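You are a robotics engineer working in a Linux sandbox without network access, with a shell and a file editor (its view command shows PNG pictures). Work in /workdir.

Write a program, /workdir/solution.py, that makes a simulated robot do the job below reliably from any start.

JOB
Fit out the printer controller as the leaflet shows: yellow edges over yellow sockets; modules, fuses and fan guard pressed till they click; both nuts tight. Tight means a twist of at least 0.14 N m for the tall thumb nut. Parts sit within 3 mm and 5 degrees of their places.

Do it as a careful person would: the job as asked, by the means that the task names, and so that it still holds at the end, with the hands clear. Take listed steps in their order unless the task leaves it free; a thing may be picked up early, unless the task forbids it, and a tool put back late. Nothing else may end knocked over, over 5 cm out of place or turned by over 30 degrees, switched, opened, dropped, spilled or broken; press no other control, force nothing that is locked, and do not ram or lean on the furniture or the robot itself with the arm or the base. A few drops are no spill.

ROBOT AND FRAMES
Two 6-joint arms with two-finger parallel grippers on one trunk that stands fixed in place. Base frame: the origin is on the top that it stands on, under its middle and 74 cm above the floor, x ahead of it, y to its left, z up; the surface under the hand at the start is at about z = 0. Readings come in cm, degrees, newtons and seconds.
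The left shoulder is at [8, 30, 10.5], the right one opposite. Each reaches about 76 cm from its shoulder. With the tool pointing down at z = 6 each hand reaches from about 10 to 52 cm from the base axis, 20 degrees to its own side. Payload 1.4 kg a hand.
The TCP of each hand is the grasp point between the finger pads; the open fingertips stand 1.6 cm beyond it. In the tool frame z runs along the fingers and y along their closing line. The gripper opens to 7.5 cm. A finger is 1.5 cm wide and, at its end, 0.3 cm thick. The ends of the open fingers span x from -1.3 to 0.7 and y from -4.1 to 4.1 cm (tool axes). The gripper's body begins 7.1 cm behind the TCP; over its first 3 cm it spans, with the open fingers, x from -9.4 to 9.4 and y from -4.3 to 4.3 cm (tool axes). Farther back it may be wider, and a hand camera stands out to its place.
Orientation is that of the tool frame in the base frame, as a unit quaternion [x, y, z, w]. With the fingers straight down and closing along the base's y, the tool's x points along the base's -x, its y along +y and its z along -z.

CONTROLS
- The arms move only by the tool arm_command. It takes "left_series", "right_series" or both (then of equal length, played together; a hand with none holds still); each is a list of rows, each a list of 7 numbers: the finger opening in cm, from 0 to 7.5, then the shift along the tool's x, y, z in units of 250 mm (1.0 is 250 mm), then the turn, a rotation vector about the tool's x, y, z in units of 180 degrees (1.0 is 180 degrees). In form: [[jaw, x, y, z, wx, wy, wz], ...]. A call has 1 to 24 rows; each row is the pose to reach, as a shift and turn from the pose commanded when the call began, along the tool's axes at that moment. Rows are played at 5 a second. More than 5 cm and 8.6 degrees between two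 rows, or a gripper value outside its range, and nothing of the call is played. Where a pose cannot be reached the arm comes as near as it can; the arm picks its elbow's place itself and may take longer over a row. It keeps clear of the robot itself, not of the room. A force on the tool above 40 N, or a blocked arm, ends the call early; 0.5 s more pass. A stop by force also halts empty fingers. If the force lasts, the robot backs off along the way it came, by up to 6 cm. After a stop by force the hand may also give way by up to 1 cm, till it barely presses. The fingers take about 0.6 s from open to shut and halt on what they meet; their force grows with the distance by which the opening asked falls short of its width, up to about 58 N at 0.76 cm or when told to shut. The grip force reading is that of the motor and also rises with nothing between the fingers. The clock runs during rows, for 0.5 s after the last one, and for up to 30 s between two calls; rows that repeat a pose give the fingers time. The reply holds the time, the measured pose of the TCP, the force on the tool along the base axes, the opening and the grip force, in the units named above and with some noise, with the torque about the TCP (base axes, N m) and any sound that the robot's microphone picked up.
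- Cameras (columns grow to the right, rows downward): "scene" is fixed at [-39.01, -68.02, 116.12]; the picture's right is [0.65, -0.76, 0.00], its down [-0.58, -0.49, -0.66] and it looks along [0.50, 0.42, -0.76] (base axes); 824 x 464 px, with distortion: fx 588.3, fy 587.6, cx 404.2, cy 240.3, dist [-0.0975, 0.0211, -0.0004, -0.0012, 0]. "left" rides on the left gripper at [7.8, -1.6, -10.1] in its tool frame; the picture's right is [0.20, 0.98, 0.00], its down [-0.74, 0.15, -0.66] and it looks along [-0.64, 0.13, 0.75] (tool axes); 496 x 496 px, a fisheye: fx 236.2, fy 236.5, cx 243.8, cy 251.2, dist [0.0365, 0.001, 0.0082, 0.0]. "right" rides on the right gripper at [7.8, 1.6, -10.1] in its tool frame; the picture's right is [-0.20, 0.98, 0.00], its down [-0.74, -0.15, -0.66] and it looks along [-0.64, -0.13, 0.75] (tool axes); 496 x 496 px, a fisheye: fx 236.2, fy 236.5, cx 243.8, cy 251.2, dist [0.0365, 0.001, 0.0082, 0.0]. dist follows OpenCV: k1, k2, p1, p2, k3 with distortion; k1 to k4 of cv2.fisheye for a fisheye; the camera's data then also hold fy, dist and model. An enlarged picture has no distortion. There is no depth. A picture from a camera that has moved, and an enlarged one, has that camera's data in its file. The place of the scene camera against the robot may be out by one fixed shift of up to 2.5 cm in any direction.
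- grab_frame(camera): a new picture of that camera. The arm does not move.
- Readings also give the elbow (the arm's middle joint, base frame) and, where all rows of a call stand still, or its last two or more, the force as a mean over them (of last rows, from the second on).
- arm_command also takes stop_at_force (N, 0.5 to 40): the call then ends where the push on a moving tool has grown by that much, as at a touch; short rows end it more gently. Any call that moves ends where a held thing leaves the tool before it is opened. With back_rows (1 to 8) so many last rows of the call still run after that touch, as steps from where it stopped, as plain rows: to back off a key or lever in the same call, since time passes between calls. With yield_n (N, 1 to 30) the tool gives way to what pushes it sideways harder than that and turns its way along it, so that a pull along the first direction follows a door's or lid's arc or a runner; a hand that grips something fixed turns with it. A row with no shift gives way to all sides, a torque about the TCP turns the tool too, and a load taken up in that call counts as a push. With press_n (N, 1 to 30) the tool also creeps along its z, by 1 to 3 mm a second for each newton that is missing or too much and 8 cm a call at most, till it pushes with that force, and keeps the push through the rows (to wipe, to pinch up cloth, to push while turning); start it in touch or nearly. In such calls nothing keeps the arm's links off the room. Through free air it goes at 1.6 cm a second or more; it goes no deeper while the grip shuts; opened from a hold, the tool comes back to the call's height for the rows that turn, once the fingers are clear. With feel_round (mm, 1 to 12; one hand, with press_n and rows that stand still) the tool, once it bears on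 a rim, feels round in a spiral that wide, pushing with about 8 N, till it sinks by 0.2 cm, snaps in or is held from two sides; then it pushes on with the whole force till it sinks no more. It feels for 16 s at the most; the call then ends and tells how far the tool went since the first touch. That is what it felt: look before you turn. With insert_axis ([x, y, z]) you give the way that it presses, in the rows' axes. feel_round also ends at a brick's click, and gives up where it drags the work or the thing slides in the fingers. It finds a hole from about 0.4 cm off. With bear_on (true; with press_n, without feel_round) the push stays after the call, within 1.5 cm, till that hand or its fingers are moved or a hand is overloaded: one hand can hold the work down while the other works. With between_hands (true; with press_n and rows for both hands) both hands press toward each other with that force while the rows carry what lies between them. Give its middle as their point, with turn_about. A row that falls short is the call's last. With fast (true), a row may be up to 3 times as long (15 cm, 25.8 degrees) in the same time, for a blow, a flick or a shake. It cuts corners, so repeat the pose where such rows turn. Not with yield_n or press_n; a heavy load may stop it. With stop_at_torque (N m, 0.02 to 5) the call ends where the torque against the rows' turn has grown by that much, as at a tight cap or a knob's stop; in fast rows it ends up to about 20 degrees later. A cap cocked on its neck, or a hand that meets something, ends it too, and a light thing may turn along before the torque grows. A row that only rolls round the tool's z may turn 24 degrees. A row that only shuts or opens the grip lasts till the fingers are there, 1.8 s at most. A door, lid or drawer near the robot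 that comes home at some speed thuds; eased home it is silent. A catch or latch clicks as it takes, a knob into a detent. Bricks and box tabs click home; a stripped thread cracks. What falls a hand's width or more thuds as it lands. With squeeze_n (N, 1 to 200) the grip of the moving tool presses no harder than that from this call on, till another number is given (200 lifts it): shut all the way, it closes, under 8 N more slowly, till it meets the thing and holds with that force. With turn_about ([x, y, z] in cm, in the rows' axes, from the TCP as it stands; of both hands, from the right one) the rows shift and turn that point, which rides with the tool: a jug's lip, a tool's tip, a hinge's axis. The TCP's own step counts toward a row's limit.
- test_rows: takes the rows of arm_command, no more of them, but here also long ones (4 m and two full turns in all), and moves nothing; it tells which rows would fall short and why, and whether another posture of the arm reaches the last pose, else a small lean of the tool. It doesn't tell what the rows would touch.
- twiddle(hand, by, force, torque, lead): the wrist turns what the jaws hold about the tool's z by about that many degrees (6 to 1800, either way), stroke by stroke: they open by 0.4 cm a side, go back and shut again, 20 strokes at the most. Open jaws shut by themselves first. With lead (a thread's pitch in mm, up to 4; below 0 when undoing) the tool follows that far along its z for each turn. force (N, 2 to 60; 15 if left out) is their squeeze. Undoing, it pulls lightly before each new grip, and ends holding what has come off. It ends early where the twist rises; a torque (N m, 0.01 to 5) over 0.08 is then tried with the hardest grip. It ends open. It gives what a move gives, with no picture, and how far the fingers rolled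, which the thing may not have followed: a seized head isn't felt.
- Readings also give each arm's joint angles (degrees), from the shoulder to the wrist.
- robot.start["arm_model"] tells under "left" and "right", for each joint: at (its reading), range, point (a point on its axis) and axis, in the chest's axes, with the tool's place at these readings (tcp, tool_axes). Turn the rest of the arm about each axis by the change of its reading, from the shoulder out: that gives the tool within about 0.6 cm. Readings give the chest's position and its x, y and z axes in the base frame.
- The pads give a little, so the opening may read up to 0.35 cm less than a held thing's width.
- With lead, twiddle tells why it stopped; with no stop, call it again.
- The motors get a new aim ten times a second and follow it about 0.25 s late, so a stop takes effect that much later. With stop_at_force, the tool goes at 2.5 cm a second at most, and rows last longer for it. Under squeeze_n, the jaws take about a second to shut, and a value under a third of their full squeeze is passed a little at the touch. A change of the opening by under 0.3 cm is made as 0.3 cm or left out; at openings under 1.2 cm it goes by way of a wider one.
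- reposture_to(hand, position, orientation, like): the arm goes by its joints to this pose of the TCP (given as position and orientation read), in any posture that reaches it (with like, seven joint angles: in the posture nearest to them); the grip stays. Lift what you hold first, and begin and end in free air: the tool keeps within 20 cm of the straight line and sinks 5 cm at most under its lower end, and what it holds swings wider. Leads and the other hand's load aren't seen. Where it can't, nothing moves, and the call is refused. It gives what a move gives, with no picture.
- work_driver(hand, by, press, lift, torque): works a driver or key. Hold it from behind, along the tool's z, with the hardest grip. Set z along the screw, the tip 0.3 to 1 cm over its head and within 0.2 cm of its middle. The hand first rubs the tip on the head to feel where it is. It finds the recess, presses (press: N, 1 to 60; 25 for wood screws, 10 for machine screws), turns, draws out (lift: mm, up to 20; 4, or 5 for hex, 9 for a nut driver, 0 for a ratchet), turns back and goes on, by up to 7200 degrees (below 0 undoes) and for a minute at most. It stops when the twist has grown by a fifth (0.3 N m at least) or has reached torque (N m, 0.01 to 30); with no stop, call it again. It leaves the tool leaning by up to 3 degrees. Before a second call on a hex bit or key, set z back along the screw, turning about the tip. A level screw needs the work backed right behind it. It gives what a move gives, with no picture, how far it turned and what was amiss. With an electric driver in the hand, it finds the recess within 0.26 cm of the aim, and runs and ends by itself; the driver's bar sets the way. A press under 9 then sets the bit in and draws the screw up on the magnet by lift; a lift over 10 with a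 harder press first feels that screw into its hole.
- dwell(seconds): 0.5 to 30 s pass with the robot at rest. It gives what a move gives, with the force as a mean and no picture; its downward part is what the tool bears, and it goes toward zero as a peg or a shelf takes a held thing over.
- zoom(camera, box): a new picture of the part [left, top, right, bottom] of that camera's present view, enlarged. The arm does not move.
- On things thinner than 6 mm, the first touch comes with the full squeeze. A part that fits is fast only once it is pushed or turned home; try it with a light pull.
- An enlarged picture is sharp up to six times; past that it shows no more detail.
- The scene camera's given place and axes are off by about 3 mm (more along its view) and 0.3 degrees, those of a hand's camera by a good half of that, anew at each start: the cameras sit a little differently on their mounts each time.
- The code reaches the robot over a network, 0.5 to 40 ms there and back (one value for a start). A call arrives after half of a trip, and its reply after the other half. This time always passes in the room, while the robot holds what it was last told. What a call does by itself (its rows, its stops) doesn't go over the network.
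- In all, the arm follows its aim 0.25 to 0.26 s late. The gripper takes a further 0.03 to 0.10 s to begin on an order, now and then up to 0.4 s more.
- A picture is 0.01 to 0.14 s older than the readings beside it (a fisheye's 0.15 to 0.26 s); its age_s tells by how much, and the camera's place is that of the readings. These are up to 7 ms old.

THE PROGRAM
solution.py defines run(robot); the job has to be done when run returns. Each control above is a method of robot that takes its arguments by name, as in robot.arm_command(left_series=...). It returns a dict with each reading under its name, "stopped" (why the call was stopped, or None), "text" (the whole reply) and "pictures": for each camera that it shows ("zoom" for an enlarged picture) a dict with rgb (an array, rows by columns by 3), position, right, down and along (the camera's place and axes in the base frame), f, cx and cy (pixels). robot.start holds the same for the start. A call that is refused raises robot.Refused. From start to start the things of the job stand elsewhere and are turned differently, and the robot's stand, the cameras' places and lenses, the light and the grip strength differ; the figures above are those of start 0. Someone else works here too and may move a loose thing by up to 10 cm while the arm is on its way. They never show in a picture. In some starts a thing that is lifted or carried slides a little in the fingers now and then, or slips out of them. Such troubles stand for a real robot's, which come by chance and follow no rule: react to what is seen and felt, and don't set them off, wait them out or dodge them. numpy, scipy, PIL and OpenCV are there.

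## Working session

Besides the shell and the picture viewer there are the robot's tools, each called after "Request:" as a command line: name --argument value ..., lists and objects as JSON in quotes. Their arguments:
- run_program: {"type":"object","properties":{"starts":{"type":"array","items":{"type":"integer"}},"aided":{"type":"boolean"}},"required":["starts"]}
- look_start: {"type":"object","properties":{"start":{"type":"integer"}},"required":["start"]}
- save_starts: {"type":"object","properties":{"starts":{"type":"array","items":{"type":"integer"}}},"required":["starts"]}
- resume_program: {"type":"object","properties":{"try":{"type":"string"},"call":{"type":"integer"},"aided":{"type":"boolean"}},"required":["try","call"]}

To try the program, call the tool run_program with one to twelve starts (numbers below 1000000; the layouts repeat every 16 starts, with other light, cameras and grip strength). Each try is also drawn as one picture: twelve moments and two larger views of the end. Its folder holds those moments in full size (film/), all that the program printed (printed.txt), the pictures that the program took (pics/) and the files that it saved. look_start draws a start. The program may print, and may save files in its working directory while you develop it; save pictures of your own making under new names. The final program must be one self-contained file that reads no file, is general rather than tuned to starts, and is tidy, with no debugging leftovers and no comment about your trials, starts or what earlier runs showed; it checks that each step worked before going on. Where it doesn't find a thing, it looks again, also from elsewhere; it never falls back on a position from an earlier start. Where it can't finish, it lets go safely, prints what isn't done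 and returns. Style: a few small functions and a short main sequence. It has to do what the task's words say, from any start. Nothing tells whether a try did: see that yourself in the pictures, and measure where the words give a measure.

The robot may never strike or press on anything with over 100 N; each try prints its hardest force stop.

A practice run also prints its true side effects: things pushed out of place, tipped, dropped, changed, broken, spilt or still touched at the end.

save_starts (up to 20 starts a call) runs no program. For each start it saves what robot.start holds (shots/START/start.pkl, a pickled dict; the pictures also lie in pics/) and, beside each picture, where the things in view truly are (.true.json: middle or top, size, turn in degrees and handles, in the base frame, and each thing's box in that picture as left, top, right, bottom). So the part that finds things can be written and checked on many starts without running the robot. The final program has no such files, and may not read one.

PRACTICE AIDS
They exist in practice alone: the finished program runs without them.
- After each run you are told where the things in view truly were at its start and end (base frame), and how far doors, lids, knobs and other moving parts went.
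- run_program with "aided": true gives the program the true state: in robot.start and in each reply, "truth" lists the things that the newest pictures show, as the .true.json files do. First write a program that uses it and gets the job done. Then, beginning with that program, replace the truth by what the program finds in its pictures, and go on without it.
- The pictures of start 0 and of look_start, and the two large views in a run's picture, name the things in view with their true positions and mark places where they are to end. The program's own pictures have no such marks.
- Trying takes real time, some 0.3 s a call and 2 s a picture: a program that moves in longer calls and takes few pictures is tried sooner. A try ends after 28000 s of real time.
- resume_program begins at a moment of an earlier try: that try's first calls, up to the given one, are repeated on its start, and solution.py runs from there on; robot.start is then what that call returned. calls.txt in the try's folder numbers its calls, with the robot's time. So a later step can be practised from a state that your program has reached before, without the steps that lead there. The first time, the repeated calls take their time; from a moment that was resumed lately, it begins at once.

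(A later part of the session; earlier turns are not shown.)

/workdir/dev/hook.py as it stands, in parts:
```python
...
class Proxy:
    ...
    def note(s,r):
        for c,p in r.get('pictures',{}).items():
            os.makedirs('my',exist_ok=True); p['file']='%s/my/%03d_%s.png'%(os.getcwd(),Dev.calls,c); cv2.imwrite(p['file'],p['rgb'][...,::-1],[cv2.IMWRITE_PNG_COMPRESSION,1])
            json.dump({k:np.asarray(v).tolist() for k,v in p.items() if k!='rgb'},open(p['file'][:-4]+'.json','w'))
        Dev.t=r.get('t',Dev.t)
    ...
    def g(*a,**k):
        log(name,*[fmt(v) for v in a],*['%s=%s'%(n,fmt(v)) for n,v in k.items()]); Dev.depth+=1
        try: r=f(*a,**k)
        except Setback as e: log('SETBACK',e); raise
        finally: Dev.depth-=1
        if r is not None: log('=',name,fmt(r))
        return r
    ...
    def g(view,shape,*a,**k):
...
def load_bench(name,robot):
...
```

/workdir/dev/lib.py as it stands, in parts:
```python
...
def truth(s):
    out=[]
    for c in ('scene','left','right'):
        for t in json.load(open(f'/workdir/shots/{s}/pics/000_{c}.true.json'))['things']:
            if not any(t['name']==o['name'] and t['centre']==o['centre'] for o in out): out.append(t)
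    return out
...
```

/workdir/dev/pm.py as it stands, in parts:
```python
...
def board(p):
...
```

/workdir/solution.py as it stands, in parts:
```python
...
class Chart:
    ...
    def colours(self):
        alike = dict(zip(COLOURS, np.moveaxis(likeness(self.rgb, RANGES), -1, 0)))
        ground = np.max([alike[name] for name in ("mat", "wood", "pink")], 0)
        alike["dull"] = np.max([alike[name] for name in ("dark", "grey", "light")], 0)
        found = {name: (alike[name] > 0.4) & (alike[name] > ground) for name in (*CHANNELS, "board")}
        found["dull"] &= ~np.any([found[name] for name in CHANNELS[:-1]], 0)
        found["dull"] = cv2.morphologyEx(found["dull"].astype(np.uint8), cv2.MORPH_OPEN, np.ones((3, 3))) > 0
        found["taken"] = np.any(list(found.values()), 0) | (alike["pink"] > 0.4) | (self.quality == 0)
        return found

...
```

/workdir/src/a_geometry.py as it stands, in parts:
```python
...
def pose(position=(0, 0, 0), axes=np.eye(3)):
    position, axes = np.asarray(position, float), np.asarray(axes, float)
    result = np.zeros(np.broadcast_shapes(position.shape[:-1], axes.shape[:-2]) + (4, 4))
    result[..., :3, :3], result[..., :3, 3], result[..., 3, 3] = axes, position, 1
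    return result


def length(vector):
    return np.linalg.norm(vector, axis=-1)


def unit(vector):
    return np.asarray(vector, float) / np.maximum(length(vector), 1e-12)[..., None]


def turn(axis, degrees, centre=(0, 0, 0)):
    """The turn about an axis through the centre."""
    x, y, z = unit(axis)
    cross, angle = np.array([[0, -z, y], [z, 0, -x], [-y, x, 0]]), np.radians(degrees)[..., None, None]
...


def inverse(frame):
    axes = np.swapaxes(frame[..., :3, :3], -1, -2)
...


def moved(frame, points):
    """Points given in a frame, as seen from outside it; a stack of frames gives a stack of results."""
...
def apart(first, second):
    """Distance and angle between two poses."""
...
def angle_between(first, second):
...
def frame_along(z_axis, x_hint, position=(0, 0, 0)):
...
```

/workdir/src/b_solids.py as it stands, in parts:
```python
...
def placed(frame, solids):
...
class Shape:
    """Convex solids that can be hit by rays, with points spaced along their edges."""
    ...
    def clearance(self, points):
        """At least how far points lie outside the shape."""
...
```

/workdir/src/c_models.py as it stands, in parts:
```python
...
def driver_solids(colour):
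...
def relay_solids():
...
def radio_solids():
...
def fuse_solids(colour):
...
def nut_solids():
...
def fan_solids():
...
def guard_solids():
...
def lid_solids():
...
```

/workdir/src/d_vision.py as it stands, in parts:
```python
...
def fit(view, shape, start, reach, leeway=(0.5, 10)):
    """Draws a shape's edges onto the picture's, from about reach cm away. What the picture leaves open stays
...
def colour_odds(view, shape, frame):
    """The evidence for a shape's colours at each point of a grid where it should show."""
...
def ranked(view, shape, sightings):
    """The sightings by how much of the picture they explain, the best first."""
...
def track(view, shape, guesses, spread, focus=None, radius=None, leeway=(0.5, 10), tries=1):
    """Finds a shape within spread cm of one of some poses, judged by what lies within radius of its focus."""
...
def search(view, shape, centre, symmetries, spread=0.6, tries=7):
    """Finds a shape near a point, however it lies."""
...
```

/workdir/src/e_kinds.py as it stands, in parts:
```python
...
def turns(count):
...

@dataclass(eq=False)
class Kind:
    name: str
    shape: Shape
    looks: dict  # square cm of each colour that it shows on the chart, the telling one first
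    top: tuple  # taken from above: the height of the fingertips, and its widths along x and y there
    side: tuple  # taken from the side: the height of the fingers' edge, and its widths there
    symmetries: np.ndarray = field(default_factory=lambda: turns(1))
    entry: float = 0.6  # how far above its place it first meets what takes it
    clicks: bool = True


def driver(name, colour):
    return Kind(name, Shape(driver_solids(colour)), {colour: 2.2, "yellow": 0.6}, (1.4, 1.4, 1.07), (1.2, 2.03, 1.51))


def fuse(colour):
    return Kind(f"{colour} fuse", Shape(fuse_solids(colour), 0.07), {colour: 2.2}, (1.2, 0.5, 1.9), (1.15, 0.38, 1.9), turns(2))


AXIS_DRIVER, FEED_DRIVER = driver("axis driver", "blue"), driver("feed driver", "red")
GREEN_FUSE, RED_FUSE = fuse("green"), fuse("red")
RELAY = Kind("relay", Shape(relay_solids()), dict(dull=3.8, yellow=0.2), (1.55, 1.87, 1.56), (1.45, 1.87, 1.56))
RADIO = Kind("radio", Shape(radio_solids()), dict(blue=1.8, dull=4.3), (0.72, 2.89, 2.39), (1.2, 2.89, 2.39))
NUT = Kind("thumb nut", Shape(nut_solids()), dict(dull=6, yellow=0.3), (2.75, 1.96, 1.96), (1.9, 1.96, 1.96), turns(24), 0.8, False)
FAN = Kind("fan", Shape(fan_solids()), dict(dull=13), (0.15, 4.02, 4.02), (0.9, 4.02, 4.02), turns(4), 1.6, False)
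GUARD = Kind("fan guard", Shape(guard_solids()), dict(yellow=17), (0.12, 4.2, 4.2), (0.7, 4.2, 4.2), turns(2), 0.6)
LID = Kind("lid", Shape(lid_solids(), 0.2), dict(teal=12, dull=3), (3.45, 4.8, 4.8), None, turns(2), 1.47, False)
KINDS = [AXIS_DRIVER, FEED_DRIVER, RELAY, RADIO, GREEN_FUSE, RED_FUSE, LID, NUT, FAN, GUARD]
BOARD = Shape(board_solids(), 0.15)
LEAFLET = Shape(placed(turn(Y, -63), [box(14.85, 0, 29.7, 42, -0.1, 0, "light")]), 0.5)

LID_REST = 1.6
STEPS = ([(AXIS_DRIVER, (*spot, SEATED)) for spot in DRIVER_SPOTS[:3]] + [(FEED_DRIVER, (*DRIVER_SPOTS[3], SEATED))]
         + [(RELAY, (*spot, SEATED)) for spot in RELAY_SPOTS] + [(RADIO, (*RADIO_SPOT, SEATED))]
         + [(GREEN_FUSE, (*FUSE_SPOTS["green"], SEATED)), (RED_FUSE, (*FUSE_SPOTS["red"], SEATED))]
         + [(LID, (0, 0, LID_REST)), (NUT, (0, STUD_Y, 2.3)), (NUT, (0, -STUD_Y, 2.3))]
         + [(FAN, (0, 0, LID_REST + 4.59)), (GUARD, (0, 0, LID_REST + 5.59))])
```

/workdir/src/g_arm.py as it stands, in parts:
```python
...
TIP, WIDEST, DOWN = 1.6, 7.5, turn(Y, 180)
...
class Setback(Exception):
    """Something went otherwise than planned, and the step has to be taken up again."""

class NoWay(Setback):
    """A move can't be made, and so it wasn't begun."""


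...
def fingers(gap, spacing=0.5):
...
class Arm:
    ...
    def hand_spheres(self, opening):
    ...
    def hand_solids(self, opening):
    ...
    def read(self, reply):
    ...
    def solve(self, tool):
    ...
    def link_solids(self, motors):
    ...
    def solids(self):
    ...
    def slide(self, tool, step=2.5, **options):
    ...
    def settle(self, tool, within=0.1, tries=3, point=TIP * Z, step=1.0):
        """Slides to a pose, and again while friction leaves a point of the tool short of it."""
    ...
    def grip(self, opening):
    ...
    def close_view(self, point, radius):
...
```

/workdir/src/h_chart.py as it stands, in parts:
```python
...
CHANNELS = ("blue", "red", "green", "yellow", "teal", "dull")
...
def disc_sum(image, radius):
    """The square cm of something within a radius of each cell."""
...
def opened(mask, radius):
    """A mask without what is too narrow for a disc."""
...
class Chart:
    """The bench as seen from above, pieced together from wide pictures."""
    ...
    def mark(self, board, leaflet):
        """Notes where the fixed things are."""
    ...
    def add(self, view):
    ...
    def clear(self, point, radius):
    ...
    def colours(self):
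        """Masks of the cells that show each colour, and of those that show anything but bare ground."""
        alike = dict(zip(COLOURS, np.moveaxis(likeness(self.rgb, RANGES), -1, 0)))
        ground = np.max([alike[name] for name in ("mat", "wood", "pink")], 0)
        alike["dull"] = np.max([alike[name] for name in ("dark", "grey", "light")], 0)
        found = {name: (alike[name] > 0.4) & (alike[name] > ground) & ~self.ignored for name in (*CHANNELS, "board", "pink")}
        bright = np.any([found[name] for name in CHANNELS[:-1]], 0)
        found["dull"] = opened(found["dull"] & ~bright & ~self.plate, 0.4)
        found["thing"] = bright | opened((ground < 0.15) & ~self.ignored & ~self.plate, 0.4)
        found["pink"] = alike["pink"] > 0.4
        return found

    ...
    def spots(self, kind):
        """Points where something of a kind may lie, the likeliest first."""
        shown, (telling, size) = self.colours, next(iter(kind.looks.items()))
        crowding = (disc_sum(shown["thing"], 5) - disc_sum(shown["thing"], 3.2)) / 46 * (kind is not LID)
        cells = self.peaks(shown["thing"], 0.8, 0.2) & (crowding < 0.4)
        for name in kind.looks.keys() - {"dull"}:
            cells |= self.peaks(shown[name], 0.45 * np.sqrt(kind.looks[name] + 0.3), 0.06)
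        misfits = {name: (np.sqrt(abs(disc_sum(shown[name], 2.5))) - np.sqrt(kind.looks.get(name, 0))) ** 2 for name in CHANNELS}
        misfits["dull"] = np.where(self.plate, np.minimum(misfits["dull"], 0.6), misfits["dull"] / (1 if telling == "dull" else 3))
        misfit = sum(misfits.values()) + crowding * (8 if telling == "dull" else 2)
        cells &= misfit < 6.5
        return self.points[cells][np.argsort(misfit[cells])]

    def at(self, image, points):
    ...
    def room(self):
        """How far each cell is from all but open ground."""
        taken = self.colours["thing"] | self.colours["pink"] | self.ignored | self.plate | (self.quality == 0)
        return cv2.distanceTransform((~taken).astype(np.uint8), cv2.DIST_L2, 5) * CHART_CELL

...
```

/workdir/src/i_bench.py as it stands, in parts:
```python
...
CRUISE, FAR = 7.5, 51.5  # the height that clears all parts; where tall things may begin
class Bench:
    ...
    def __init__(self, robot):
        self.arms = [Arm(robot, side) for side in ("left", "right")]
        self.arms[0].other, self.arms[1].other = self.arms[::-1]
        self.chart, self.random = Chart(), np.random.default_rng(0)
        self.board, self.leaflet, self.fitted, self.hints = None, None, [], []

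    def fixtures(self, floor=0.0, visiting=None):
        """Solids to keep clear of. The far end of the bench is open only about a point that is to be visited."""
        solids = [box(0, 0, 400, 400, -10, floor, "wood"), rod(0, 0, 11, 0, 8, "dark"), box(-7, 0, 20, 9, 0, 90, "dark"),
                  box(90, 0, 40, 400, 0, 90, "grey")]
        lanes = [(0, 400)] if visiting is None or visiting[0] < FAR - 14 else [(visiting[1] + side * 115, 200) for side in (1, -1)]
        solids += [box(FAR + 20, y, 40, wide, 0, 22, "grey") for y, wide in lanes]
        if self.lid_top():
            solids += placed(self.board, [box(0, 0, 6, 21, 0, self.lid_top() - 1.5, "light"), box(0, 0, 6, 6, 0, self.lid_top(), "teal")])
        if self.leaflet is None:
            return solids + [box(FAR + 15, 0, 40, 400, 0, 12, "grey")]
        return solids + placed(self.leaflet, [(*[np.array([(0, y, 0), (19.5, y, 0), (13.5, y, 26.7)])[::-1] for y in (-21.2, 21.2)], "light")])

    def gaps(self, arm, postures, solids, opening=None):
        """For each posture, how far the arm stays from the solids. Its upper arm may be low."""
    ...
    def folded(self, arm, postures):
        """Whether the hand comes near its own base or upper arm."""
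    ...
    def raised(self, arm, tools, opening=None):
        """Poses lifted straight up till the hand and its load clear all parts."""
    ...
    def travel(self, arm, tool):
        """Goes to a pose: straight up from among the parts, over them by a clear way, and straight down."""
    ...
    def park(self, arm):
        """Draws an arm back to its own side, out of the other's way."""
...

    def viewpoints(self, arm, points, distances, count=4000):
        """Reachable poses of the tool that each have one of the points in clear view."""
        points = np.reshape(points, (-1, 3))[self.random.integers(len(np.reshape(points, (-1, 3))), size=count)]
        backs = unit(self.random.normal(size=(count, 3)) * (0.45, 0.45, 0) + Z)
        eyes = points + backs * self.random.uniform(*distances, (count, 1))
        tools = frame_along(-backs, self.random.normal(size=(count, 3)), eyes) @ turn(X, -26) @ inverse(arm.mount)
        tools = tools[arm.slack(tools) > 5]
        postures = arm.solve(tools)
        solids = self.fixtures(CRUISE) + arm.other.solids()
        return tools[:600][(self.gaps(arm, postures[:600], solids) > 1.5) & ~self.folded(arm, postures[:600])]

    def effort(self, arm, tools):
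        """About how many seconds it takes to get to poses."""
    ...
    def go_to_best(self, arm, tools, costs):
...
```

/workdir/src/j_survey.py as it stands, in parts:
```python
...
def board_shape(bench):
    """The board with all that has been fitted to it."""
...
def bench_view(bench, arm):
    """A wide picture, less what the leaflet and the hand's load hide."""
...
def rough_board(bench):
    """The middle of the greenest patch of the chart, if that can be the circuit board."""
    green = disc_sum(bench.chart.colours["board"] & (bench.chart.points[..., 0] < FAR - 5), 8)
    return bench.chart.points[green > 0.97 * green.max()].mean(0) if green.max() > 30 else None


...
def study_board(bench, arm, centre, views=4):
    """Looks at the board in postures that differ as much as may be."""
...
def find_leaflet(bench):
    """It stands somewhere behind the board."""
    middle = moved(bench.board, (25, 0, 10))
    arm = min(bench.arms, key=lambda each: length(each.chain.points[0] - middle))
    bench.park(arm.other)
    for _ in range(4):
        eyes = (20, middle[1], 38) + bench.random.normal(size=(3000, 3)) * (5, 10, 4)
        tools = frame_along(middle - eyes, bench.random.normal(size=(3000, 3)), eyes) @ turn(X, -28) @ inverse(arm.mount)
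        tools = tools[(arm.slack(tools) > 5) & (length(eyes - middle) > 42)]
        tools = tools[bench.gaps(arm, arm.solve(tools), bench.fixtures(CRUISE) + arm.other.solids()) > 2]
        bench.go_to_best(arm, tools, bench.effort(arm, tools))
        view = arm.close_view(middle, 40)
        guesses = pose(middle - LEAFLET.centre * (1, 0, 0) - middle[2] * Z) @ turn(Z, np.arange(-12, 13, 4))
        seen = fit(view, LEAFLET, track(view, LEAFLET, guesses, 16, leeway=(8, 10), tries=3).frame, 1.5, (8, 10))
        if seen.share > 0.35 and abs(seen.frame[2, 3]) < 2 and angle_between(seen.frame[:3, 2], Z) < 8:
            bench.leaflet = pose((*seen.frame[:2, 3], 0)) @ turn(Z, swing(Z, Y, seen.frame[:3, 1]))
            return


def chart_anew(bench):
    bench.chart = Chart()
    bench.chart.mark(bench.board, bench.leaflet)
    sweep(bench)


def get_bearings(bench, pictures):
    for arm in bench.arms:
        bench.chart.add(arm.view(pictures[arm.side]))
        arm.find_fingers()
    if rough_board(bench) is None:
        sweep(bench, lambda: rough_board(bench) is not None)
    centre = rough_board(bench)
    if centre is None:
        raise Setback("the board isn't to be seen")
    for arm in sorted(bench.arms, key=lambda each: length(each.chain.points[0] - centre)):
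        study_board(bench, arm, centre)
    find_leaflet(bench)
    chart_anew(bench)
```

```bash
cd /workdir; python - <<'EOF'
p='src/h_chart.py'; s=open(p).read()
s=s.replace('''        ground = np.max([alike[name] for name in ("mat", "wood", "pink")], 0)
''','''        pad = disc_sum(opened(disc_sum(alike["pink"] > 0.3, 1) > 1.5, 2), 1.5) > 0.01
        alike["red"] = np.maximum(alike["red"], alike["pink"] * ~pad)
        ground = np.max([alike["mat"], alike["wood"], alike["pink"] * pad], 0)
''').replace('for name in (*CHANNELS, "board", "pink")}','for name in (*CHANNELS, "board")}').replace('''        found["pink"] = alike["pink"] > 0.4
        return found''','''        return found | {"pad": pad}''').replace('self.colours["pink"]','self.colours["pad"]')
s=s.replace('''crowding * (8 if telling == "dull" else 2)''','''crowding * (8 if telling == "dull" else 2) + (length(self.points - 25 * X) / 55) ** 4''')
open(p,'w').write(s)
EOF
cat > src/k_finding.py <<'EOF'
# ---------------------------------------------------------------- finding a part

SURE, SEEN = 0.42, 0.25  # shares of a part's edges that have to show: to take it for one, and to follow it


def middle(kind, frame):
    return moved(frame, kind.shape.centre)


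def look_at(bench, arm, point, distances=(20, 33)):
    """Brings a camera near a point, somewhat aslant, and takes what it shows into the chart."""
    if abs(point[1] - arm.other.tool[1, 3]) < 45:
        bench.park(arm.other)
    tools = bench.viewpoints(arm, point, distances)
    rays = (tools @ arm.mount)[:, :3, 3] - point
    bench.go_to_best(arm, tools, bench.effort(arm, tools) + length(rays) / 3 + abs(angle_between(rays, Z) - 25) / 8)
    bench.chart.add(bench_view(bench, arm))


def rests(kind, frame):
    """Whether a part could be lying on the bench or on the board like this."""
    return -1.2 < moved(frame, kind.shape.corners)[:, 2].min() < 3.5


def identify(arm, kind, point):
    """The kind of the part at a point, which is thought to be of the kind given, and its pose; or None, None."""
    view, best = arm.close_view(point, 1.2 * kind.shape.radius + 2), (0, None, None)
    rivals = [other for other in KINDS if other is not kind and {kind, other} <= next((group for group in ALIKE if kind in group), set())]
    for other in [kind, *rivals]:
        centre = point + (other.lying_height - point[2]) * Z
        seen = search(view, other.shape, centre, other.symmetries, 0.8 + 0.15 * other.shape.radius)
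        odds = colour_odds(view, other.shape, seen.frame)
        if seen.share > SURE and rests(other, seen.frame) and odds.mean() > 0.3:
            best = max(best, (seen.share * odds.mean() * other.shape.radius, other, seen.frame), key=lambda entry: entry[0])
    return best[1:]


def inspect(bench, arm, kind, point):
    """Looks for a part about a point; gives its pose, or None. What else is found there is noted."""
    look_at(bench, arm, point, (30, 40) if kind is LID else (20, 33))
    nearby = [spot for spot in bench.chart.spots(kind) if length(spot[:2] - point[:2]) < 2 + 0.3 * kind.shape.radius]
    point = min(nearby, key=lambda spot: length(spot - point), default=point)
    found, frame = identify(arm, kind, point)
    bench.note(point if found is None else middle(found, frame), found)
    return frame if found is kind else None


def leads(bench, kind):
    """Points to look at: where the kind was seen, then likely spots that haven't been looked at."""
    spots = [spot for spot in bench.chart.spots(kind) if all(length(spot[:2] - point[:2]) > 2.2 for point, _ in bench.notes)]
    return [point for point, found in bench.notes[::-1] if found is kind] + spots


def find(bench, kind):
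    """A loose part's pose, and the arm that saw it."""
    for _ in range(3):
        for _ in range(9):
            points = leads(bench, kind)
            if not points:
                break
            arm = bench.nearest(points[0])
            bench.note(points[0], None)
            with contextlib.suppress(NoWay):
                frame = inspect(bench, arm, kind, points[0])
                if frame is not None:
                    return arm, frame
        chart_anew(bench)
    raise Missing("it isn't to be found")


def follow(view, kind, guess, spread, tilts=(0,), axis=Y):
    """A part's pose near a guess, which may be out by some tilts about an axis of the base frame."""
    guesses = turn(axis, np.array(tilts, float), middle(kind, guess)) @ guess
    seen = track(view, kind.shape, guesses, spread, tries=min(3, len(tilts)))
    if seen.share < SURE:
        seen = ranked(view, kind.shape, [seen, search(view, kind.shape, middle(kind, guess), kind.symmetries, spread)])[0]
    if len(kind.symmetries) == 1:
        turned = fit(view, kind.shape, seen.frame @ turn(Z, 180, kind.shape.centre * (0, 1, 0)), 0.1)
        seen = turned if turned.share > seen.share + 0.06 else seen
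    if seen.share < SEEN:
        raise Setback("the part is out of sight")
    likes = seen.frame @ kind.likenesses
    return likes[apart(likes, guess)[1].argmin()]
EOF
cat > src/l_grasps.py <<'EOF'
# ---------------------------------------------------------------- ways to hold a part
# A grasp is the tool's pose in the part's frame.

PITCHES, SPARE, EDGE = (0, 12, -12, 24, -24, 36, -36), 0.7, 0.58  # degrees; cm beside a part; half a fingertip's width
REACH_SLACK = 4


@dataclass
class Grasps:
    frames: np.ndarray
    widths: np.ndarray
    costs: np.ndarray

    def __getitem__(self, among):
        return Grasps(self.frames[among], self.widths[among], self.costs[among])

    def __add__(self, other):
        return Grasps(*(np.concatenate(pair) for pair in zip(vars(self).values(), vars(other).values())))

    def plus(self, costs):
        """Those that further costs leave possible, the cheapest first."""
        costs = self.costs + costs
        return Grasps(self.frames, self.widths, costs)[np.argsort(costs)[: np.isfinite(costs).sum()]]


def gathered(entries):
    return Grasps(*map(np.array, zip(*entries)))


@functools.cache
def top_grasps(kind):
    height, *widths = kind.top
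    return gathered((pose((*kind.axis, height + rise + EDGE * abs(np.sin(np.radians(pitch))))) @ turn(Z, yaw) @ DOWN
                     @ turn(Y, pitch) @ pose(-TIP * Z), widths[1 - round(yaw / 90) % 2], (pitch / 17) ** 2 + 8 * rise)
                    for yaw in range(0, 360, 30 if kind is NUT else 90) for pitch in PITCHES for rise in kind.rises)


@functools.cache
def side_grasps(kind):
    """The fingers reach in across the part's axis, or along it for a part that only has to be shifted."""
    edge, *widths = kind.side
    entries = []
    for quarter, pitch, flip in itertools.product(range(4), PITCHES, (0, 180)):
        level = turn(Z, 90 * quarter) @ frame_along(-Y, Z)
        depth, width = widths[1 - quarter % 2], widths[quarter % 2]
        tool = turn(Z, flip) @ pose((0, 0, min(depth / 2, 0.6) - TIP))
        entries.append((pose((0, 0, edge - EDGE)) @ level @ turn(Y, pitch) @ tool, width, (pitch / 25) ** 2))
        if depth < 1 or kind.shape.radius < 1.8:
            entries.append((pose(kind.shape.centre) @ level @ turn(Z, 90) @ turn(Y, pitch) @ tool, 2 * kind.shape.centre[2], 3 + (pitch / 25) ** 2))
    return gathered(entries)


def barred(possible):
    return np.where(possible, 0, np.inf)


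def strain(bench, arm, tools, opening=None):
    """The cost of poses that take the joints near their limits, there or on the way down to them."""
    slack = np.min([arm.slack(poses) for poses in (tools, tools @ pose(-3 * Z), bench.raised(arm, tools @ pose(-3 * Z), opening))], 0)
    return barred(slack > REACH_SLACK) + 8 / np.maximum(slack, 1)


def fitting_costs(bench, arm, kind, place, grasps):
    """For each grasp: the cost of fitting the part with it, and the pose that the part then gets."""
    goals = bench.board @ pose(place) @ kind.symmetries
    tools = goals[:, None] @ grasps.frames
    lean = angle_between(grasps.frames[:, :3, 2], -Z)
    costs = strain(bench, arm, tools, 3) + barred((lean < kind.most_lean) & (arm.slack(pose(4 * Z) @ tools) > REACH_SLACK))
    costs += abs(arm.solve(tools)[..., 5]) / 100 if kind is NUT else 0
    costs, shape = np.nan_to_num(costs, nan=np.inf), board_shape(bench)
    best = costs.argmin(0)
    costs = costs.min(0)
    for k in np.flatnonzero(np.isfinite(costs)):
        spheres = arm.hand_spheres(grasps.widths[k] + 0.5)
        room = shape.clearance(moved(inverse(bench.board) @ tools[best[k], k], spheres[:, :3])) - spheres[:, 3]
        costs[k] += barred(room.min() > -0.05 and room[spheres[:, 3] > 0].min() > 1)
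    return costs, goals[best]


def fitting_grasps(bench, arm, kind, place):
    grasps = top_grasps(kind)
    return grasps.plus(fitting_costs(bench, arm, kind, place, grasps)[0])


def passing_costs(giver, grasp, width, takes):
    """The cost of taking the part with each of some grasps while the giver has it in a grasp of its own."""
    hand = Shape(placed(grasp, giver.hand_solids(width) + fingers(round(width + 1, 1)).solids), 99)
    costs = []
    for frame, wide in zip(takes.frames, takes.widths):
        spheres = np.concatenate([giver.other.hand_spheres(wide + spare) for spare in (0, 2 * SPARE)])
        room = (hand.clearance(moved(frame, spheres[:, :3])) - spheres[:, 3]).min()
        costs.append(barred(room > 0.05) + 0.3 / (0.1 + max(room, 0)))
    return np.array(costs)


def useful_grasps(bench, arm, kind, place):
    """All grasps, each with the cost of what has to follow it: fitting, passing on, or laying down elsewhere."""
    grasps = top_grasps(kind) + side_grasps(kind) if kind.side else top_grasps(kind)
    takes = fitting_grasps(bench, arm.other, kind, place)[:10]
    costs = np.minimum(fitting_costs(bench, arm, kind, place, grasps)[0], SHIFTING)
    for k in np.flatnonzero(angle_between(grasps.frames[:, :3, 2], -Z) > 60):
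        passing = takes.costs + passing_costs(arm, grasps.frames[k], grasps.widths[k], takes)
        costs[k] = min(costs[k], PASSING + passing.min(initial=np.inf))
    return grasps.plus(costs)


PASSING, SHIFTING = 4, 30


def picking_poses(kind, frame, grasps, opening):
    """Poses of the tool for a part that lies in some pose: the fingers are level and stay above the ground.
    Also how far that leaves them from where the grasps would have them (cm, degrees)."""
    tools = frame[..., None, :, :] @ grasps.frames
    tips, closing = moved(tools, TIP * Z), tools[..., :3, 1]
    across = unit(closing * (1, 1, 0) + 1e-9 * X)
    along = unit(tools[..., :3, 2] - (tools[..., :3, 2] * across).sum(-1, keepdims=True) * across)
    level = frame_along(along, np.cross(across, along), tips - TIP * along)
    heights = moved(frame, kind.shape.corners)[..., 2]
    ground = heights.min(-1) + np.clip(0.5 * np.ptp(heights, axis=-1) - 0.4, -0.1, 0.3)
    sunk = np.maximum(ground[..., None] - moved(level, fingers(opening).corners)[..., 2].min(-1), 0)
    return pose(sunk[..., None] * Z) @ level, sunk, angle_between(closing, across)


def picking_costs(bench, arm, kind, frame, grasps):
    """The cost of each grasp for a part that lies in some pose (or in each of several), by the arm's reach alone."""
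    tools, sunk, skew = picking_poses(kind, frame, grasps, 3.0)
    steep = angle_between(tools[..., :3, 2], -Z)
    return (strain(bench, arm, tools, 3) + barred((steep < 42) & (skew < (46 if kind is NUT else 36)) & (sunk < 0.9))
            + (skew / 20) ** 2 * (kind is not NUT) + 4 * sunk ** 2 + (steep / 25) ** 2), tools


def picking_grasps(bench, arm, kind, frame, grasps):
    """The grasps that can pick a part where it lies, clear of all about it, the best first."""
    grasps = grasps.plus(picking_costs(bench, arm, kind, frame, grasps)[0])[:40]
    centre, costs = middle(kind, frame), []
    heights, fixed = bench.chart.heights(centre, kind.shape.radius + 0.8), bench.fixtures(-3, centre)
    for tool, width in zip(picking_poses(kind, frame, grasps, 3.0)[0], grasps.widths):
        opening = min(width + 2 * SPARE, WIDEST)
        centres, radii = (values[7:] for values in arm.spheres(arm.solve(tool), opening))
        lows = centres[:, 2] - radii
        room = board_shape(bench).clearance(moved(inverse(bench.board), centres[radii == 0] + 0.45 * Z)).min()
        clash = np.maximum(bench.chart.at(heights, centres) - lows, 0).max()
        costs.append(barred(bench.gaps(arm, arm.solve(tool), fixed, opening) > 0.7 and lows[radii > 0].min() > 0.8
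                            and not bench.folded(arm, arm.solve(tool))) + 4 * clash + 40 * max(0.1 - room, 0))
    return grasps.plus(np.array(costs))
EOF
cat > src/m_handling.py <<'EOF'
# ---------------------------------------------------------------- picking up, passing on and laying down

def take_hold(arm, kind, frame, width):
    """Shuts the fingers on a part that is in a known pose between them."""
    arm.grip(0)
    if not width - 0.7 < arm.gap < width + 0.9 or arm.gap < 0.08:
        raise Setback("the fingers didn't meet the part")
    arm.load, arm.held = kind, inverse(arm.tool) @ frame


def let_go(arm, spare=SPARE):
    arm.load = None
    arm.grip(arm.gap + 0.3 + 2 * spare)


def look_in_hand(arm):
    """Finds out how the load sits between the fingers."""
    kind, guess = arm.load, arm.tool @ arm.held
    if arm.gap < 0.08:
        raise Setback("the part has slipped out")
    view = arm.close_view(middle(kind, guess), 1.2 * kind.shape.radius + 0.6)
    arm.held = inverse(arm.tool) @ follow(view, kind, guess, 0.7, (0, 14, -14, 28, -28), arm.tool[:3, 1])


def close_in(arm, kind, frame, aim, blind=False):
    """Brings the open fingers about a part, looking at it on the way. The aim gives the tool's pose for the part's."""
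    for back in (1.8, 1.8, 1.8, 0):
        view = arm.close_view(middle(kind, frame), 1.2 * kind.shape.radius + 1.5)
        view.blockers = view.blockers[: 1 if blind else None]
        before, frame = frame, follow(view, kind, frame, 1.5, (0, 12, -12), Z)
        if apart(before, frame)[1] > 35:
            raise Setback("the part lies otherwise than it seemed")
        tool = aim(frame)
        if length((moved(inverse(tool), moved(arm.tool, TIP * Z)))[:2]) < 0.25 and apart(arm.tool, tool)[0] < 2.4 or not back:
            break
        arm.slide(tool @ pose(-back * Z))
    arm.slide(tool, 1.0, still=1)
    if apart(arm.tool, tool)[0] > 0.12:
        arm.slide(tool, 1.0, still=1)
    return frame


def pick_up(bench, kind, options):
    """Finds a part and lifts it with the arm and grasp that serve best."""
    arm, frame = find(bench, kind)
    choices = [(each, picking_grasps(bench, each, kind, frame, options[each])) for each in bench.arms]
    arm, grasps = min(choices, key=lambda choice: choice[1].costs.min(initial=np.inf) - 0.5 * (choice[0] is arm))
    if not len(grasps.costs):
        raise Setback("it lies out of reach")
    grasp = grasps[:1]
    grasp_cost = options[arm].costs
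    options[arm] = options[arm].plus(3.0 * (apart(options[arm].frames, grasp.frames[0])[1] < 15))

    def aim(seen):
        return picking_poses(kind, seen, grasp, 3.0)[0][0]

    bench.make_room(arm, aim(frame))
    arm.opening = min(grasp.widths[0] + 2 * SPARE, WIDEST)
    bench.travel(arm, aim(frame) @ pose(-3 * Z))
    frame = close_in(arm, kind, frame, aim)
    take_hold(arm, kind, frame, grasp.widths[0])
    arm.slide(pose(3 * Z) @ arm.tool)
    bench.chart.clear(middle(kind, frame), kind.shape.radius + 1.2)
    bench.forget(middle(kind, frame))
    return arm


def meeting_places(bench, giver, takes, count=8000):
    """Poses of a held part in mid-air, with the number of a grasp for the other hand, the handiest first."""
    taker = giver.other
    frames = pose(bench.random.uniform((16, -24, 9), (44, 24, 20), (count, 3)), Rotation.random(count, rng=bench.random).as_matrix())
    frames = frames[giver.slack(frames @ inverse(giver.held)) > 8]
    gives, tools = frames @ inverse(giver.held), frames[:, None] @ takes.frames
    slack = np.minimum(taker.slack(tools), taker.slack(tools @ pose(-5 * Z)))
    slack = np.minimum(slack, np.minimum(giver.slack(gives), giver.slack(gives @ pose(-5 * Z)))[:, None])
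    over_board = np.maximum(16 - length(frames[:, :2, 3] - bench.board[:2, 3]), 0)
    costs = takes.costs + barred(slack > 7) + 30 / np.maximum(slack, 1) + (frames[:, 2, 3] / 5 + over_board / 5 + bench.effort(giver, gives) / 2)[:, None]
    for number, k in zip(*np.unravel_index(np.argsort(costs, axis=None)[: min(np.isfinite(costs).sum(), 150)], costs.shape)):
        giving, taking = giver.solve(gives[number]), taker.solve(tools[number, k] @ pose(np.outer((0, -5), Z)))
        fixed = bench.fixtures(CRUISE - 1)
        if (bench.gaps(giver, giving, fixed + taker.link_solids(taking[0])) > 1 and not bench.folded(giver, giving)
                and bench.gaps(taker, taking, fixed + giver.link_solids(giving), 3).min() > 1 and not bench.folded(taker, taking).any()):
            yield frames[number], k


def hand_over(bench, giver, place):
    """Passes the load to the other hand, in a grasp to fit it with; False where there is none."""
    kind, taker = giver.load, giver.other
    takes = fitting_grasps(bench, taker, kind, place)
    takes = takes.plus(passing_costs(giver, inverse(giver.held), giver.gap + 0.15, takes))[:8]
    frame, k = next(meeting_places(bench, giver, takes), (None, None))
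    if frame is None:
        return False
    bench.make_room(giver, frame @ inverse(giver.held))
    bench.travel(giver, frame @ inverse(giver.held))
    look_in_hand(giver)
    frame, taker.opening = giver.tool @ giver.held, takes.widths[k] + 2 * SPARE
    bench.travel(taker, frame @ takes.frames[k] @ pose(-4.5 * Z))
    frame = close_in(taker, kind, frame, lambda seen: seen @ takes.frames[k], blind=True)
    take_hold(taker, kind, frame, takes.widths[k])
    let_go(giver, 0.4)
    giver.slide(giver.tool @ pose(-5 * Z))
    return True


def lay_down(bench, arm, options, count=900):
    """Lays the load on open ground, in a place and a way from which it can be picked better."""
    kind, room = arm.load, bench.chart.room()
    points = bench.random.uniform((14, -52, 0), (47, 52, 0), (20 * count, 3))
    points = points[np.argsort(-np.minimum(bench.chart.at(room, points), kind.shape.radius + 3), kind="stable")[:count]]
    attitudes_ = inverse(frame_along(np.array([Z, X, -X, Y, -Y]), (0.6, 0.5, 0.4)))
    attitude = attitudes_[(attitudes_ @ inverse(arm.held))[:, 2, 2].argmin()]
    frames = pose(points) @ turn(Z, bench.random.uniform(0, 360, count)) @ attitude @ pose(-kind.shape.centre)
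    frames = pose(-moved(frames, kind.shape.corners)[..., 2].min(-1)[:, None] * Z) @ frames
    costs = strain(bench, arm, frames @ inverse(arm.held))
    frames, costs = frames[np.isfinite(costs)], costs[np.isfinite(costs)]
    further = []
    for each in bench.arms:
        grasps = options[each][angle_between((attitude @ options[each].frames)[:, :3, 2], -Z) < 42][:24]
        further.append((grasps.costs + picking_costs(bench, each, kind, frames, grasps)[0]).min(-1, initial=2 * SHIFTING))
    costs += np.min(further, 0) + bench.effort(arm, frames @ inverse(arm.held)) / 2 + 3 * np.maximum(
        kind.shape.radius + 3 - bench.chart.at(room, middle(kind, frames)), 0)
    tools = frames @ inverse(arm.held)
    costs += barred(bench.gaps(arm, arm.solve(tools), bench.fixtures(-1)) > 0.5) + barred(~bench.folded(arm, arm.solve(tools)))
    if not np.isfinite(costs).any():
        raise Setback("there is nowhere to lay it")
    bench.make_room(arm, tools[costs.argmin()])
    bench.travel(arm, pose(1.5 * Z) @ tools[costs.argmin()])
    lowest = min(moved(arm.tool, fingers(round(arm.gap, 1)).corners)[:, 2].min(), moved(arm.tool @ arm.held, kind.shape.corners)[:, 2].min())
    arm.settle(pose(-lowest * Z) @ arm.tool, tries=2)
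    bench.note(middle(kind, arm.tool @ arm.held), kind)
    let_go(arm)
    arm.slide(arm.tool @ pose(-3 * Z))


def fetch(bench, kind, place):
    """Ends with an arm that holds a part so that it can fit it; gives that arm and the pose for the part."""
    options = {arm: useful_grasps(bench, arm, kind, place) for arm in bench.arms}
    for _ in range(7):
        arm = next((arm for arm in bench.arms if arm.load), None) or pick_up(bench, kind, options)
        look_in_hand(arm)
        costs, goals = fitting_costs(bench, arm, kind, place, gathered([(inverse(arm.held), arm.gap + 0.15, 0)]))
        if np.isfinite(costs[0]):
            return arm, goals[0]
        if not hand_over(bench, arm, place):
            lay_down(bench, arm, options)
    raise Setback("it can't be taken the right way")
EOF
python - <<'EOF'
p='/workdir/src/e_kinds.py'; s=open(p).read()
old=s[s.index("@dataclass"):s.index("BOARD = ")]
new='''@dataclass(eq=False)
class Kind:
    name: str
    shape: Shape
    looks: dict  # square cm of each colour that it shows on the chart, the telling one first
    lying_height: float  # of its middle, as it lies about
    top: tuple  # taken from above: the height of the fingertips, and its widths along x and y there
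    side: tuple = ()  # taken from the side: the height of the fingers' edge, and its widths there
    ways_round: int = 1  # in how many turns about its z it fits
    entry: float = 0.6  # how far above its place it first meets what takes it
    clicks: bool = True
    rises: tuple = (0,)  # how much higher it may also be taken from above
    most_lean: float = 42  # of the tool that fits it
    reversible: bool = False

    @property
    def symmetries(self):
        return turns(self.ways_round)

    @property
    def likenesses(self):
        """All turns that leave it looking the same."""
        return np.concatenate([self.symmetries @ turn(X, flip, self.shape.centre) for flip in (0, 180)[: 1 + self.reversible]])


def driver(name, colour):
    return Kind(name, Shape(driver_solids(colour)), {colour: 2.2, "yellow": 0.6}, 0.9, (1.4, 1.4, 1.07), (1.2, 2.03, 1.51), rises=(0, 0.25))


def fuse(colour):
    return Kind(f"{colour} fuse", Shape(fuse_solids(colour), 0.07), {colour: 2.2}, 0.4, (1.25, 0.5, 1.9), (1.15, 0.38, 1.9), 2, rises=(0, 0.15))


AXIS_DRIVER, FEED_DRIVER = driver("axis driver", "blue"), driver("feed driver", "red")
GREEN_FUSE, RED_FUSE = fuse("green"), fuse("red")
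RELAY = Kind("relay", Shape(relay_solids()), dict(dull=3.8, yellow=0.2), 0.9, (1.55, 1.87, 1.56), (1.4, 1.87, 1.56), rises=(0, 0.25))
RADIO = Kind("radio", Shape(radio_solids()), dict(blue=1.8, dull=4.3), 0.9, (0.7, 2.89, 2.39), (1.2, 2.89, 2.39))
LID = Kind("lid", Shape(lid_solids(), 0.2), dict(teal=12, dull=3), 3.1, (3.45, 4.8, 4.8), (), 2, 1.47, False)
NUT = Kind("thumb nut", Shape(nut_solids()), dict(dull=6, yellow=0.3), 1, (2.75, 1.96, 1.96), (2.2, 1.96, 1.96), 24, 0.8, False, most_lean=7)
FAN = Kind("fan", Shape(fan_solids()), dict(dull=13), 0.5, (0.15, 4.02, 4.02), (0.9, 4.02, 4.02), 4, 1.6, False)
GUARD = Kind("fan guard", Shape(guard_solids()), dict(yellow=17), 0.4, (0.12, 4.2, 4.2), (), 2, reversible=True)
KINDS = [AXIS_DRIVER, FEED_DRIVER, RELAY, RADIO, GREEN_FUSE, RED_FUSE, LID, NUT, FAN, GUARD]
ALIKE = [{AXIS_DRIVER, RADIO, RELAY, NUT, FAN}, {FEED_DRIVER, RED_FUSE}]
'''
s=s.replace(old,new); open(p,'w').write(s)
p='/workdir/src/l_grasps.py'; s=open(p).read()
s=s.replace("pose((*kind.axis, height +","pose((0, 0, height +").replace("\n\nPASSING, SHIFTING = 4, 30\n","").replace("REACH_SLACK = 4\n","REACH_SLACK = 4  # degrees\nPASSING, SHIFTING = 4, 30  # the costs of a pass from hand to hand, and of laying a part down to pick it anew\n")
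open(p,'w').write(s)
p='/workdir/src/m_handling.py'; s=open(p).read()
s=s.replace("    grasp_cost = options[arm].costs\n",""); open(p,'w').write(s)
p='/workdir/src/i_bench.py'; s=open(p).read()
s=s.replace("self.fitted, self.hints = None, None, [], []","self.fitted, self.notes = None, None, [], []")
s=s.replace('''    def fixtures(self''','''    def note(self, point, kind):
        """Remembers what lies at a point: a kind of part, or None."""
        self.forget(point)
        self.notes.append((point, kind))

    def forget(self, point):
        self.notes = [note for note in self.notes if length(note[0][:2] - point[:2]) > 2.2]

    def nearest(self, point):
        return min(self.arms, key=lambda arm: length(arm.chain.points[0] - point))

    def fixtures(self''')
s=s.replace('''    def viewpoints(''','''    def make_room(self, arm, tool):
        """Parks the other arm if it is near the way to a pose."""
        postures = np.linspace(arm.motors, arm.solve(self.raised(arm, tool)), 8)
        if not self.gaps(arm, postures, arm.other.solids()).min() > 7:
            self.park(arm.other)

    def viewpoints(''')
open(p,'w').write(s)
p='/workdir/src/j_survey.py'; s=open(p).read()
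s=s.replace("    arm = min(bench.arms, key=lambda each: length(each.chain.points[0] - middle))","    arm = bench.nearest(middle)")
s=s.replace("    bench.chart = Chart()\n    bench.chart.mark","    bench.chart, bench.notes = Chart(), []\n    bench.chart.mark")
s=s.replace("    for arm in sorted(bench.arms, key=lambda each: length(each.chain.points[0] - centre)):\n        study_board(bench, arm, centre)","    for arm in (bench.nearest(centre), bench.nearest(centre).other):\n        study_board(bench, arm, centre)")
s=s.replace("middle","centre").replace("The centre of the greenest","The middle of the greenest")
open(p,'w').write(s)
p='/workdir/src/g_arm.py'; s=open(p).read()
s=s.replace('''class NoWay(''','''class Missing(Exception):
    """Something that the job needs isn't there."""


class NoWay(''')
open(p,'w').write(s)
EOF
cd dev; python c7.py | grep MISS; cat > p1.py <<'EOF'
from lib import *
NAMES={'heater relay':'relay','radio module':'radio','controller lid':'lid','cooling fan':'fan','tall thumb nut':'thumb nut'}
rng=np.random.default_rng(int(sys.argv[1]))
for s in map(int,sys.argv[2:]):
    b=load_bench('benches/%d.pkl'%s,None); b.chart.mark(b.board,b.leaflet); b.notes=[]; T=truth(s)
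    for k,place in STEPS:
        mine=[t for t in T if NAMES.get(t['name'],t['name'])==k.name]
        if mine:
            t=mine[0]; T.remove(t); tt=time.time()
            F=pose(t['centre'])@turn(Z,rng.uniform(0,360))@turn(Y if 'fuse' in k.name else X,t['tilt']*rng.choice([-1,1]))@pose(-k.shape.centre)
            opt={a:useful_grasps(b,a,k,place) for a in b.arms}; t1=time.time()-tt; out=''
            for a in b.arms:
                fg=fitting_grasps(b,a,k,place); g=picking_grasps(b,a,k,F,opt[a])
                out+=' | %s fit %4.1f pick %4.1f'%(a.side[0],fg.costs.min(initial=99),g.costs.min(initial=99))
            print(s,'%-12s'%k.name,np.array(t['centre'][:2]).round(),out,'%.1f %.1f'%(t1,time.time()-tt))
            b.chart.clear(np.array(t['centre']),k.shape.radius+1)
        b.fitted.append((k,place))
EOF
python p1.py 0 0 6
```

```text
0 axis driver  [7. 7.]  | l fit  0.6 pick 37.3 | r fit  0.8 pick 99.0 3.3 3.7
0 axis driver  [41.  8.]  | l fit  0.7 pick  6.0 | r fit  0.7 pick  8.6 3.4 3.8
0 axis driver  [33. 45.]  | l fit  0.9 pick  6.0 | r fit  0.5 pick 99.0 3.4 4.0
0 feed driver  [21. 35.]  | l fit  0.9 pick  6.0 | r fit  0.4 pick 99.0 3.6 4.2
0 relay        [17.  4.]  | l fit  0.5 pick  5.8 | r fit  0.6 pick  7.3 4.7 5.5
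0 relay        [12. 10.]  | l fit  0.5 pick  5.6 | r fit  0.5 pick  8.1 4.1 4.9
0 radio        [34. 26.]  | l fit  0.6 pick  1.1 | r fit  0.4 pick  7.3 2.7 3.3
0 green fuse   [44. 16.]  | l fit  0.8 pick  7.0 | r fit  0.4 pick 38.2 5.1 5.9
0 red fuse     [31. 13.]  | l fit  0.9 pick  6.3 | r fit  0.4 pick 12.2 5.2 6.1
0 lid          [ 48. -34.]  | l fit  0.7 pick 99.0 | r fit  0.5 pick  1.0 0.6 1.2
0 thumb nut    [18. -2.]  | l fit  0.6 pick  8.0 | r fit  2.6 pick  6.2 4.3 5.7
0 thumb nut    [ 31. -23.]  | l fit 99.0 pick 99.0 | r fit  0.5 pick 30.3 4.5 6.5
0 fan          [10. -6.]  | l fit  0.9 pick  1.5 | r fit  0.7 pick  3.4 2.3 3.1
0 fan guard    [ 23. -40.]  | l fit  0.9 pick 99.0 | r fit  0.8 pick  1.1 0.7 1.4
6 axis driver  [29. 53.]  | l fit  0.4 pick 30.7 | r fit 99.0 pick 99.0 3.2 3.6
6 axis driver  [12. 50.]  | l fit  0.4 pick 30.7 | r fit 99.0 pick 99.0 3.2 3.6
6 axis driver  [35. 38.]  | l fit  0.5 pick 10.3 | r fit  4.7 pick 99.0 3.4 3.8
6 feed driver  [34. 33.]  | l fit  0.5 pick 10.1 | r fit  4.7 pick 99.0 4.0 4.6
6 relay        [59. 56.]  | l fit  0.4 pick 99.0 | r fit 99.0 pick 99.0 4.0 4.4
6 relay        [46. 26.]  | l fit  0.4 pick 10.6 | r fit  4.7 pick 99.0 4.7 5.6
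6 radio        [28. 32.]  | l fit  0.4 pick  1.1 | r fit  2.5 pick 99.0 2.5 2.9
6 green fuse   [40. 51.]  | l fit  0.4 pick  7.8 | r fit  1.7 pick 99.0 4.5 5.3
6 red fuse     [20. 60.]  | l fit  0.4 pick  7.8 | r fit  2.3 pick 99.0 5.0 5.9
6 lid          [ 48. -14.]  | l fit  0.4 pick 99.0 | r fit  4.7 pick  6.9 0.6 1.0
6 thumb nut    [21.  2.]  | l fit  0.6 pick 30.5 | r fit 99.0 pick  7.6 3.7 4.8
6 thumb nut    [27.  2.]  | l fit  0.8 pick 30.5 | r fit 99.0 pick  6.1 4.1 5.3
6 fan          [16. 17.]  | l fit  0.5 pick  1.0 | r fit  4.7 pick  7.0 2.8 3.8
6 fan guard    [11.  7.]  | l fit  0.6 pick  1.1 | r fit 99.0 pick 31.0 0.7 1.5
```

```bash
cd /workdir/dev; cat > p2.py <<'EOF'
from lib import *
b=load_bench('benches/6.pkl',None); b.chart=Chart(); b.notes=[]; a=b.arms[0]
print('max radius by tilt (camera in / out / sideways)')
for tilt in (0,12,24,36,45,55):
    r=np.arange(20,80,.5); print(tilt,[float(r[a.slack(pose(np.c_[6+r,30+0*r,0*r+2])@turn(Y,-tilt)@turn(Z,yaw)@DOWN)>4].max(initial=0)) for yaw in (0,45,90,110)])
for k,tilt in ((RELAY,90),(RED_FUSE,87),(RADIO,0),(LID,0)):
    g=top_grasps(k)+side_grasps(k) if k.side else top_grasps(k)
    for d in (50,54,57,60,62):
        row=[]
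        for yaw in range(0,360,20):
            F=pose((6+d*.9,30+d*.436,k.lying_height))@turn(Z,yaw+26)@turn(Y if 'fuse' in k.name else X,tilt)@pose(-k.shape.centre)
            row.append('%2.0f'%picking_grasps(b,a,k,F,g).costs.min(initial=99))
        print(k.name,d,*row)
EOF
python p2.py
```

```text
max radius by tilt (camera in / out / sideways)
0 [45.5, 47.0, 50.0, 51.5]
12 [51.5, 52.5, 56.0, 57.5]
24 [57.0, 58.0, 61.0, 62.5]
36 [62.0, 63.0, 66.0, 67.5]
45 [66.0, 67.0, 69.5, 70.5]
55 [69.5, 70.5, 72.5, 73.5]
relay 50 99  3  5 99 99 99  6 99 99 99  3 99 99 99 99  6 99 99
relay 54 99 99 99 99 99 99  8 99 99 99 99 99 99 99 99  8 99 99
relay 57 99 99 99 99 99 99  8 99 99 99 99 99 99 99 99  8 99 99
relay 60 99 99 99 99 99 99 99 99 99 99 99 99 99 99 99 99 99 99
relay 62 99 99 99 99 99 99 99 99 99 99 99 99 99 99 99 99 99 99
red fuse 50 99  6  8 99 99 99  2 99 99 99  6  8 99 99 99  3  2 99
red fuse 54 99 99 99 99 99 99  5 99 99 99 99 99 99 99 99  3 99 99
red fuse 57 99 99 99 99 99 99  5 99 99 99 99 99 99 99 99 99 99 99
red fuse 60 99 99 99 99 99 99 99 99 99 99 99 99 99 99 99 99 99 99
red fuse 62 99 99 99 99 99 99 99 99 99 99 99 99 99 99 99 99 99 99
radio 50 99  4  7  3 99 99  4  7 99 99  4  7  7 99 99  4  3  7
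radio 54 99 99 99 99 99 99  7 99 99 99 99 99 99 99 99  7 99 99
radio 57 99 99 99 99 99 99  7 99 99 99 99 99 99 99 99 99 99 99
radio 60 99 99 99 99 99 99 99 99 99 99 99 99 99 99 99 99 99 99
radio 62 99 99 99 99 99 99 99 99 99 99 99 99 99 99 99 99 99 99
lid 50  7  4  3  3  3 99  2  3  3  7  4  3  3  3 99  2  3  3
lid 54 99 99 99 99 99 99 99 99 99 99 99 99 99 99 99 99 99 99
lid 57 99 99 99 99 99 99 99 99 99 99 99 99 99 99 99 99 99 99
lid 60 99 99 99 99 99 99 99 99 99 99 99 99 99 99 99 99 99 99
lid 62 99 99 99 99 99 99 99 99 99 99 99 99 99 99 99 99 99 99
```

```bash
cd /workdir/dev; cat > p3.py <<'EOF'
from lib import *
b=load_bench('benches/6.pkl',None); b.chart=Chart(); b.notes=[]; a=b.arms[0]; print(a.chain.limits.T, a.offsets)
for z in (2,6,10,13):
  for tilt in (0,12,24,36):
    r=np.arange(10,80,.5); P=lambda yaw:a.slack(pose(np.c_[6+r,30+0*r,0*r+z])@turn(Y,-tilt)@turn(Z,yaw)@DOWN)>4
    print(z,tilt,[(float(r[P(yaw)].min(initial=99)),float(r[P(yaw)].max(initial=0))) for yaw in (0,90)],end='  ')
  print()
k=RELAY; g=top_grasps(k)+side_grasps(k); d=54
F=pose((6+d*.9,30+d*.436,k.lying_height))@turn(Z,26+40)@turn(X,90)@pose(-k.shape.centre)
T,sunk,skew=picking_poses(k,F,g,3.); st=angle_between(T[:,:3,2],-Z); ok=(st<42)&(skew<36)&(a.slack(T)>4)
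print(np.c_[st,sunk,a.slack(T),a.slack(T@pose(-3*Z)),a.slack(b.raised(a,T@pose(-3*Z),3))][ok]); c=middle(k,F)
for t in T[ok]:
    cs,rs=a.spheres(a.solve(t),3); print(b.gaps(a,a.solve(t),b.fixtures(-3,c),3),(cs[7:,2]-rs[7:])[rs[7:]>0].min(),b.folded(a,a.solve(t)))
print(b.leaflet[:3,3])
EOF
python p3.py
```

```text
[[-148.  -88.    2.  -88.    2. -118.]
 [ 173.  118.  175.   88.  178.  118.]] [-0.18 -0.26 -0.04 -0.07  0.47  1.9 ]
2 0 [(10.0, 45.5), (10.0, 50.0)]  2 12 [(10.0, 51.5), (10.0, 56.0)]  2 24 [(10.0, 57.0), (10.0, 61.0)]  2 36 [(10.0, 62.0), (10.0, 66.0)]  
6 0 [(10.0, 43.0), (10.0, 47.5)]  6 12 [(10.0, 50.0), (10.0, 54.5)]  6 24 [(10.0, 55.5), (10.0, 60.0)]  6 36 [(10.0, 61.0), (10.0, 65.0)]  
10 0 [(10.0, 39.5), (10.0, 43.5)]  10 12 [(10.0, 47.5), (10.0, 52.5)]  10 24 [(10.0, 53.5), (10.0, 58.0)]  10 36 [(10.0, 59.0), (11.0, 63.5)]  
13 0 [(10.5, 35.0), (14.0, 39.0)]  13 12 [(10.0, 45.0), (11.0, 50.0)]  13 24 [(10.0, 52.0), (10.5, 56.5)]  13 36 [(10.0, 57.5), (11.5, 62.5)]  
[[  24.      0.3    21.08   15.85 -192.  ]
 [  24.      0.3    26.86   22.71 -192.  ]
 [  36.      0.35   40.27   36.13   25.09]
 [  36.      0.34   48.55   45.15   34.84]]
-1.6485390716441883 5.852439740042056 False
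-2.381505651179617 5.851960294072247 False
0.20409730103705215 3.3322786830032145 False
-1.8626410491594938 3.331589870055484 False
[53.86 29.11  0.  ]
```

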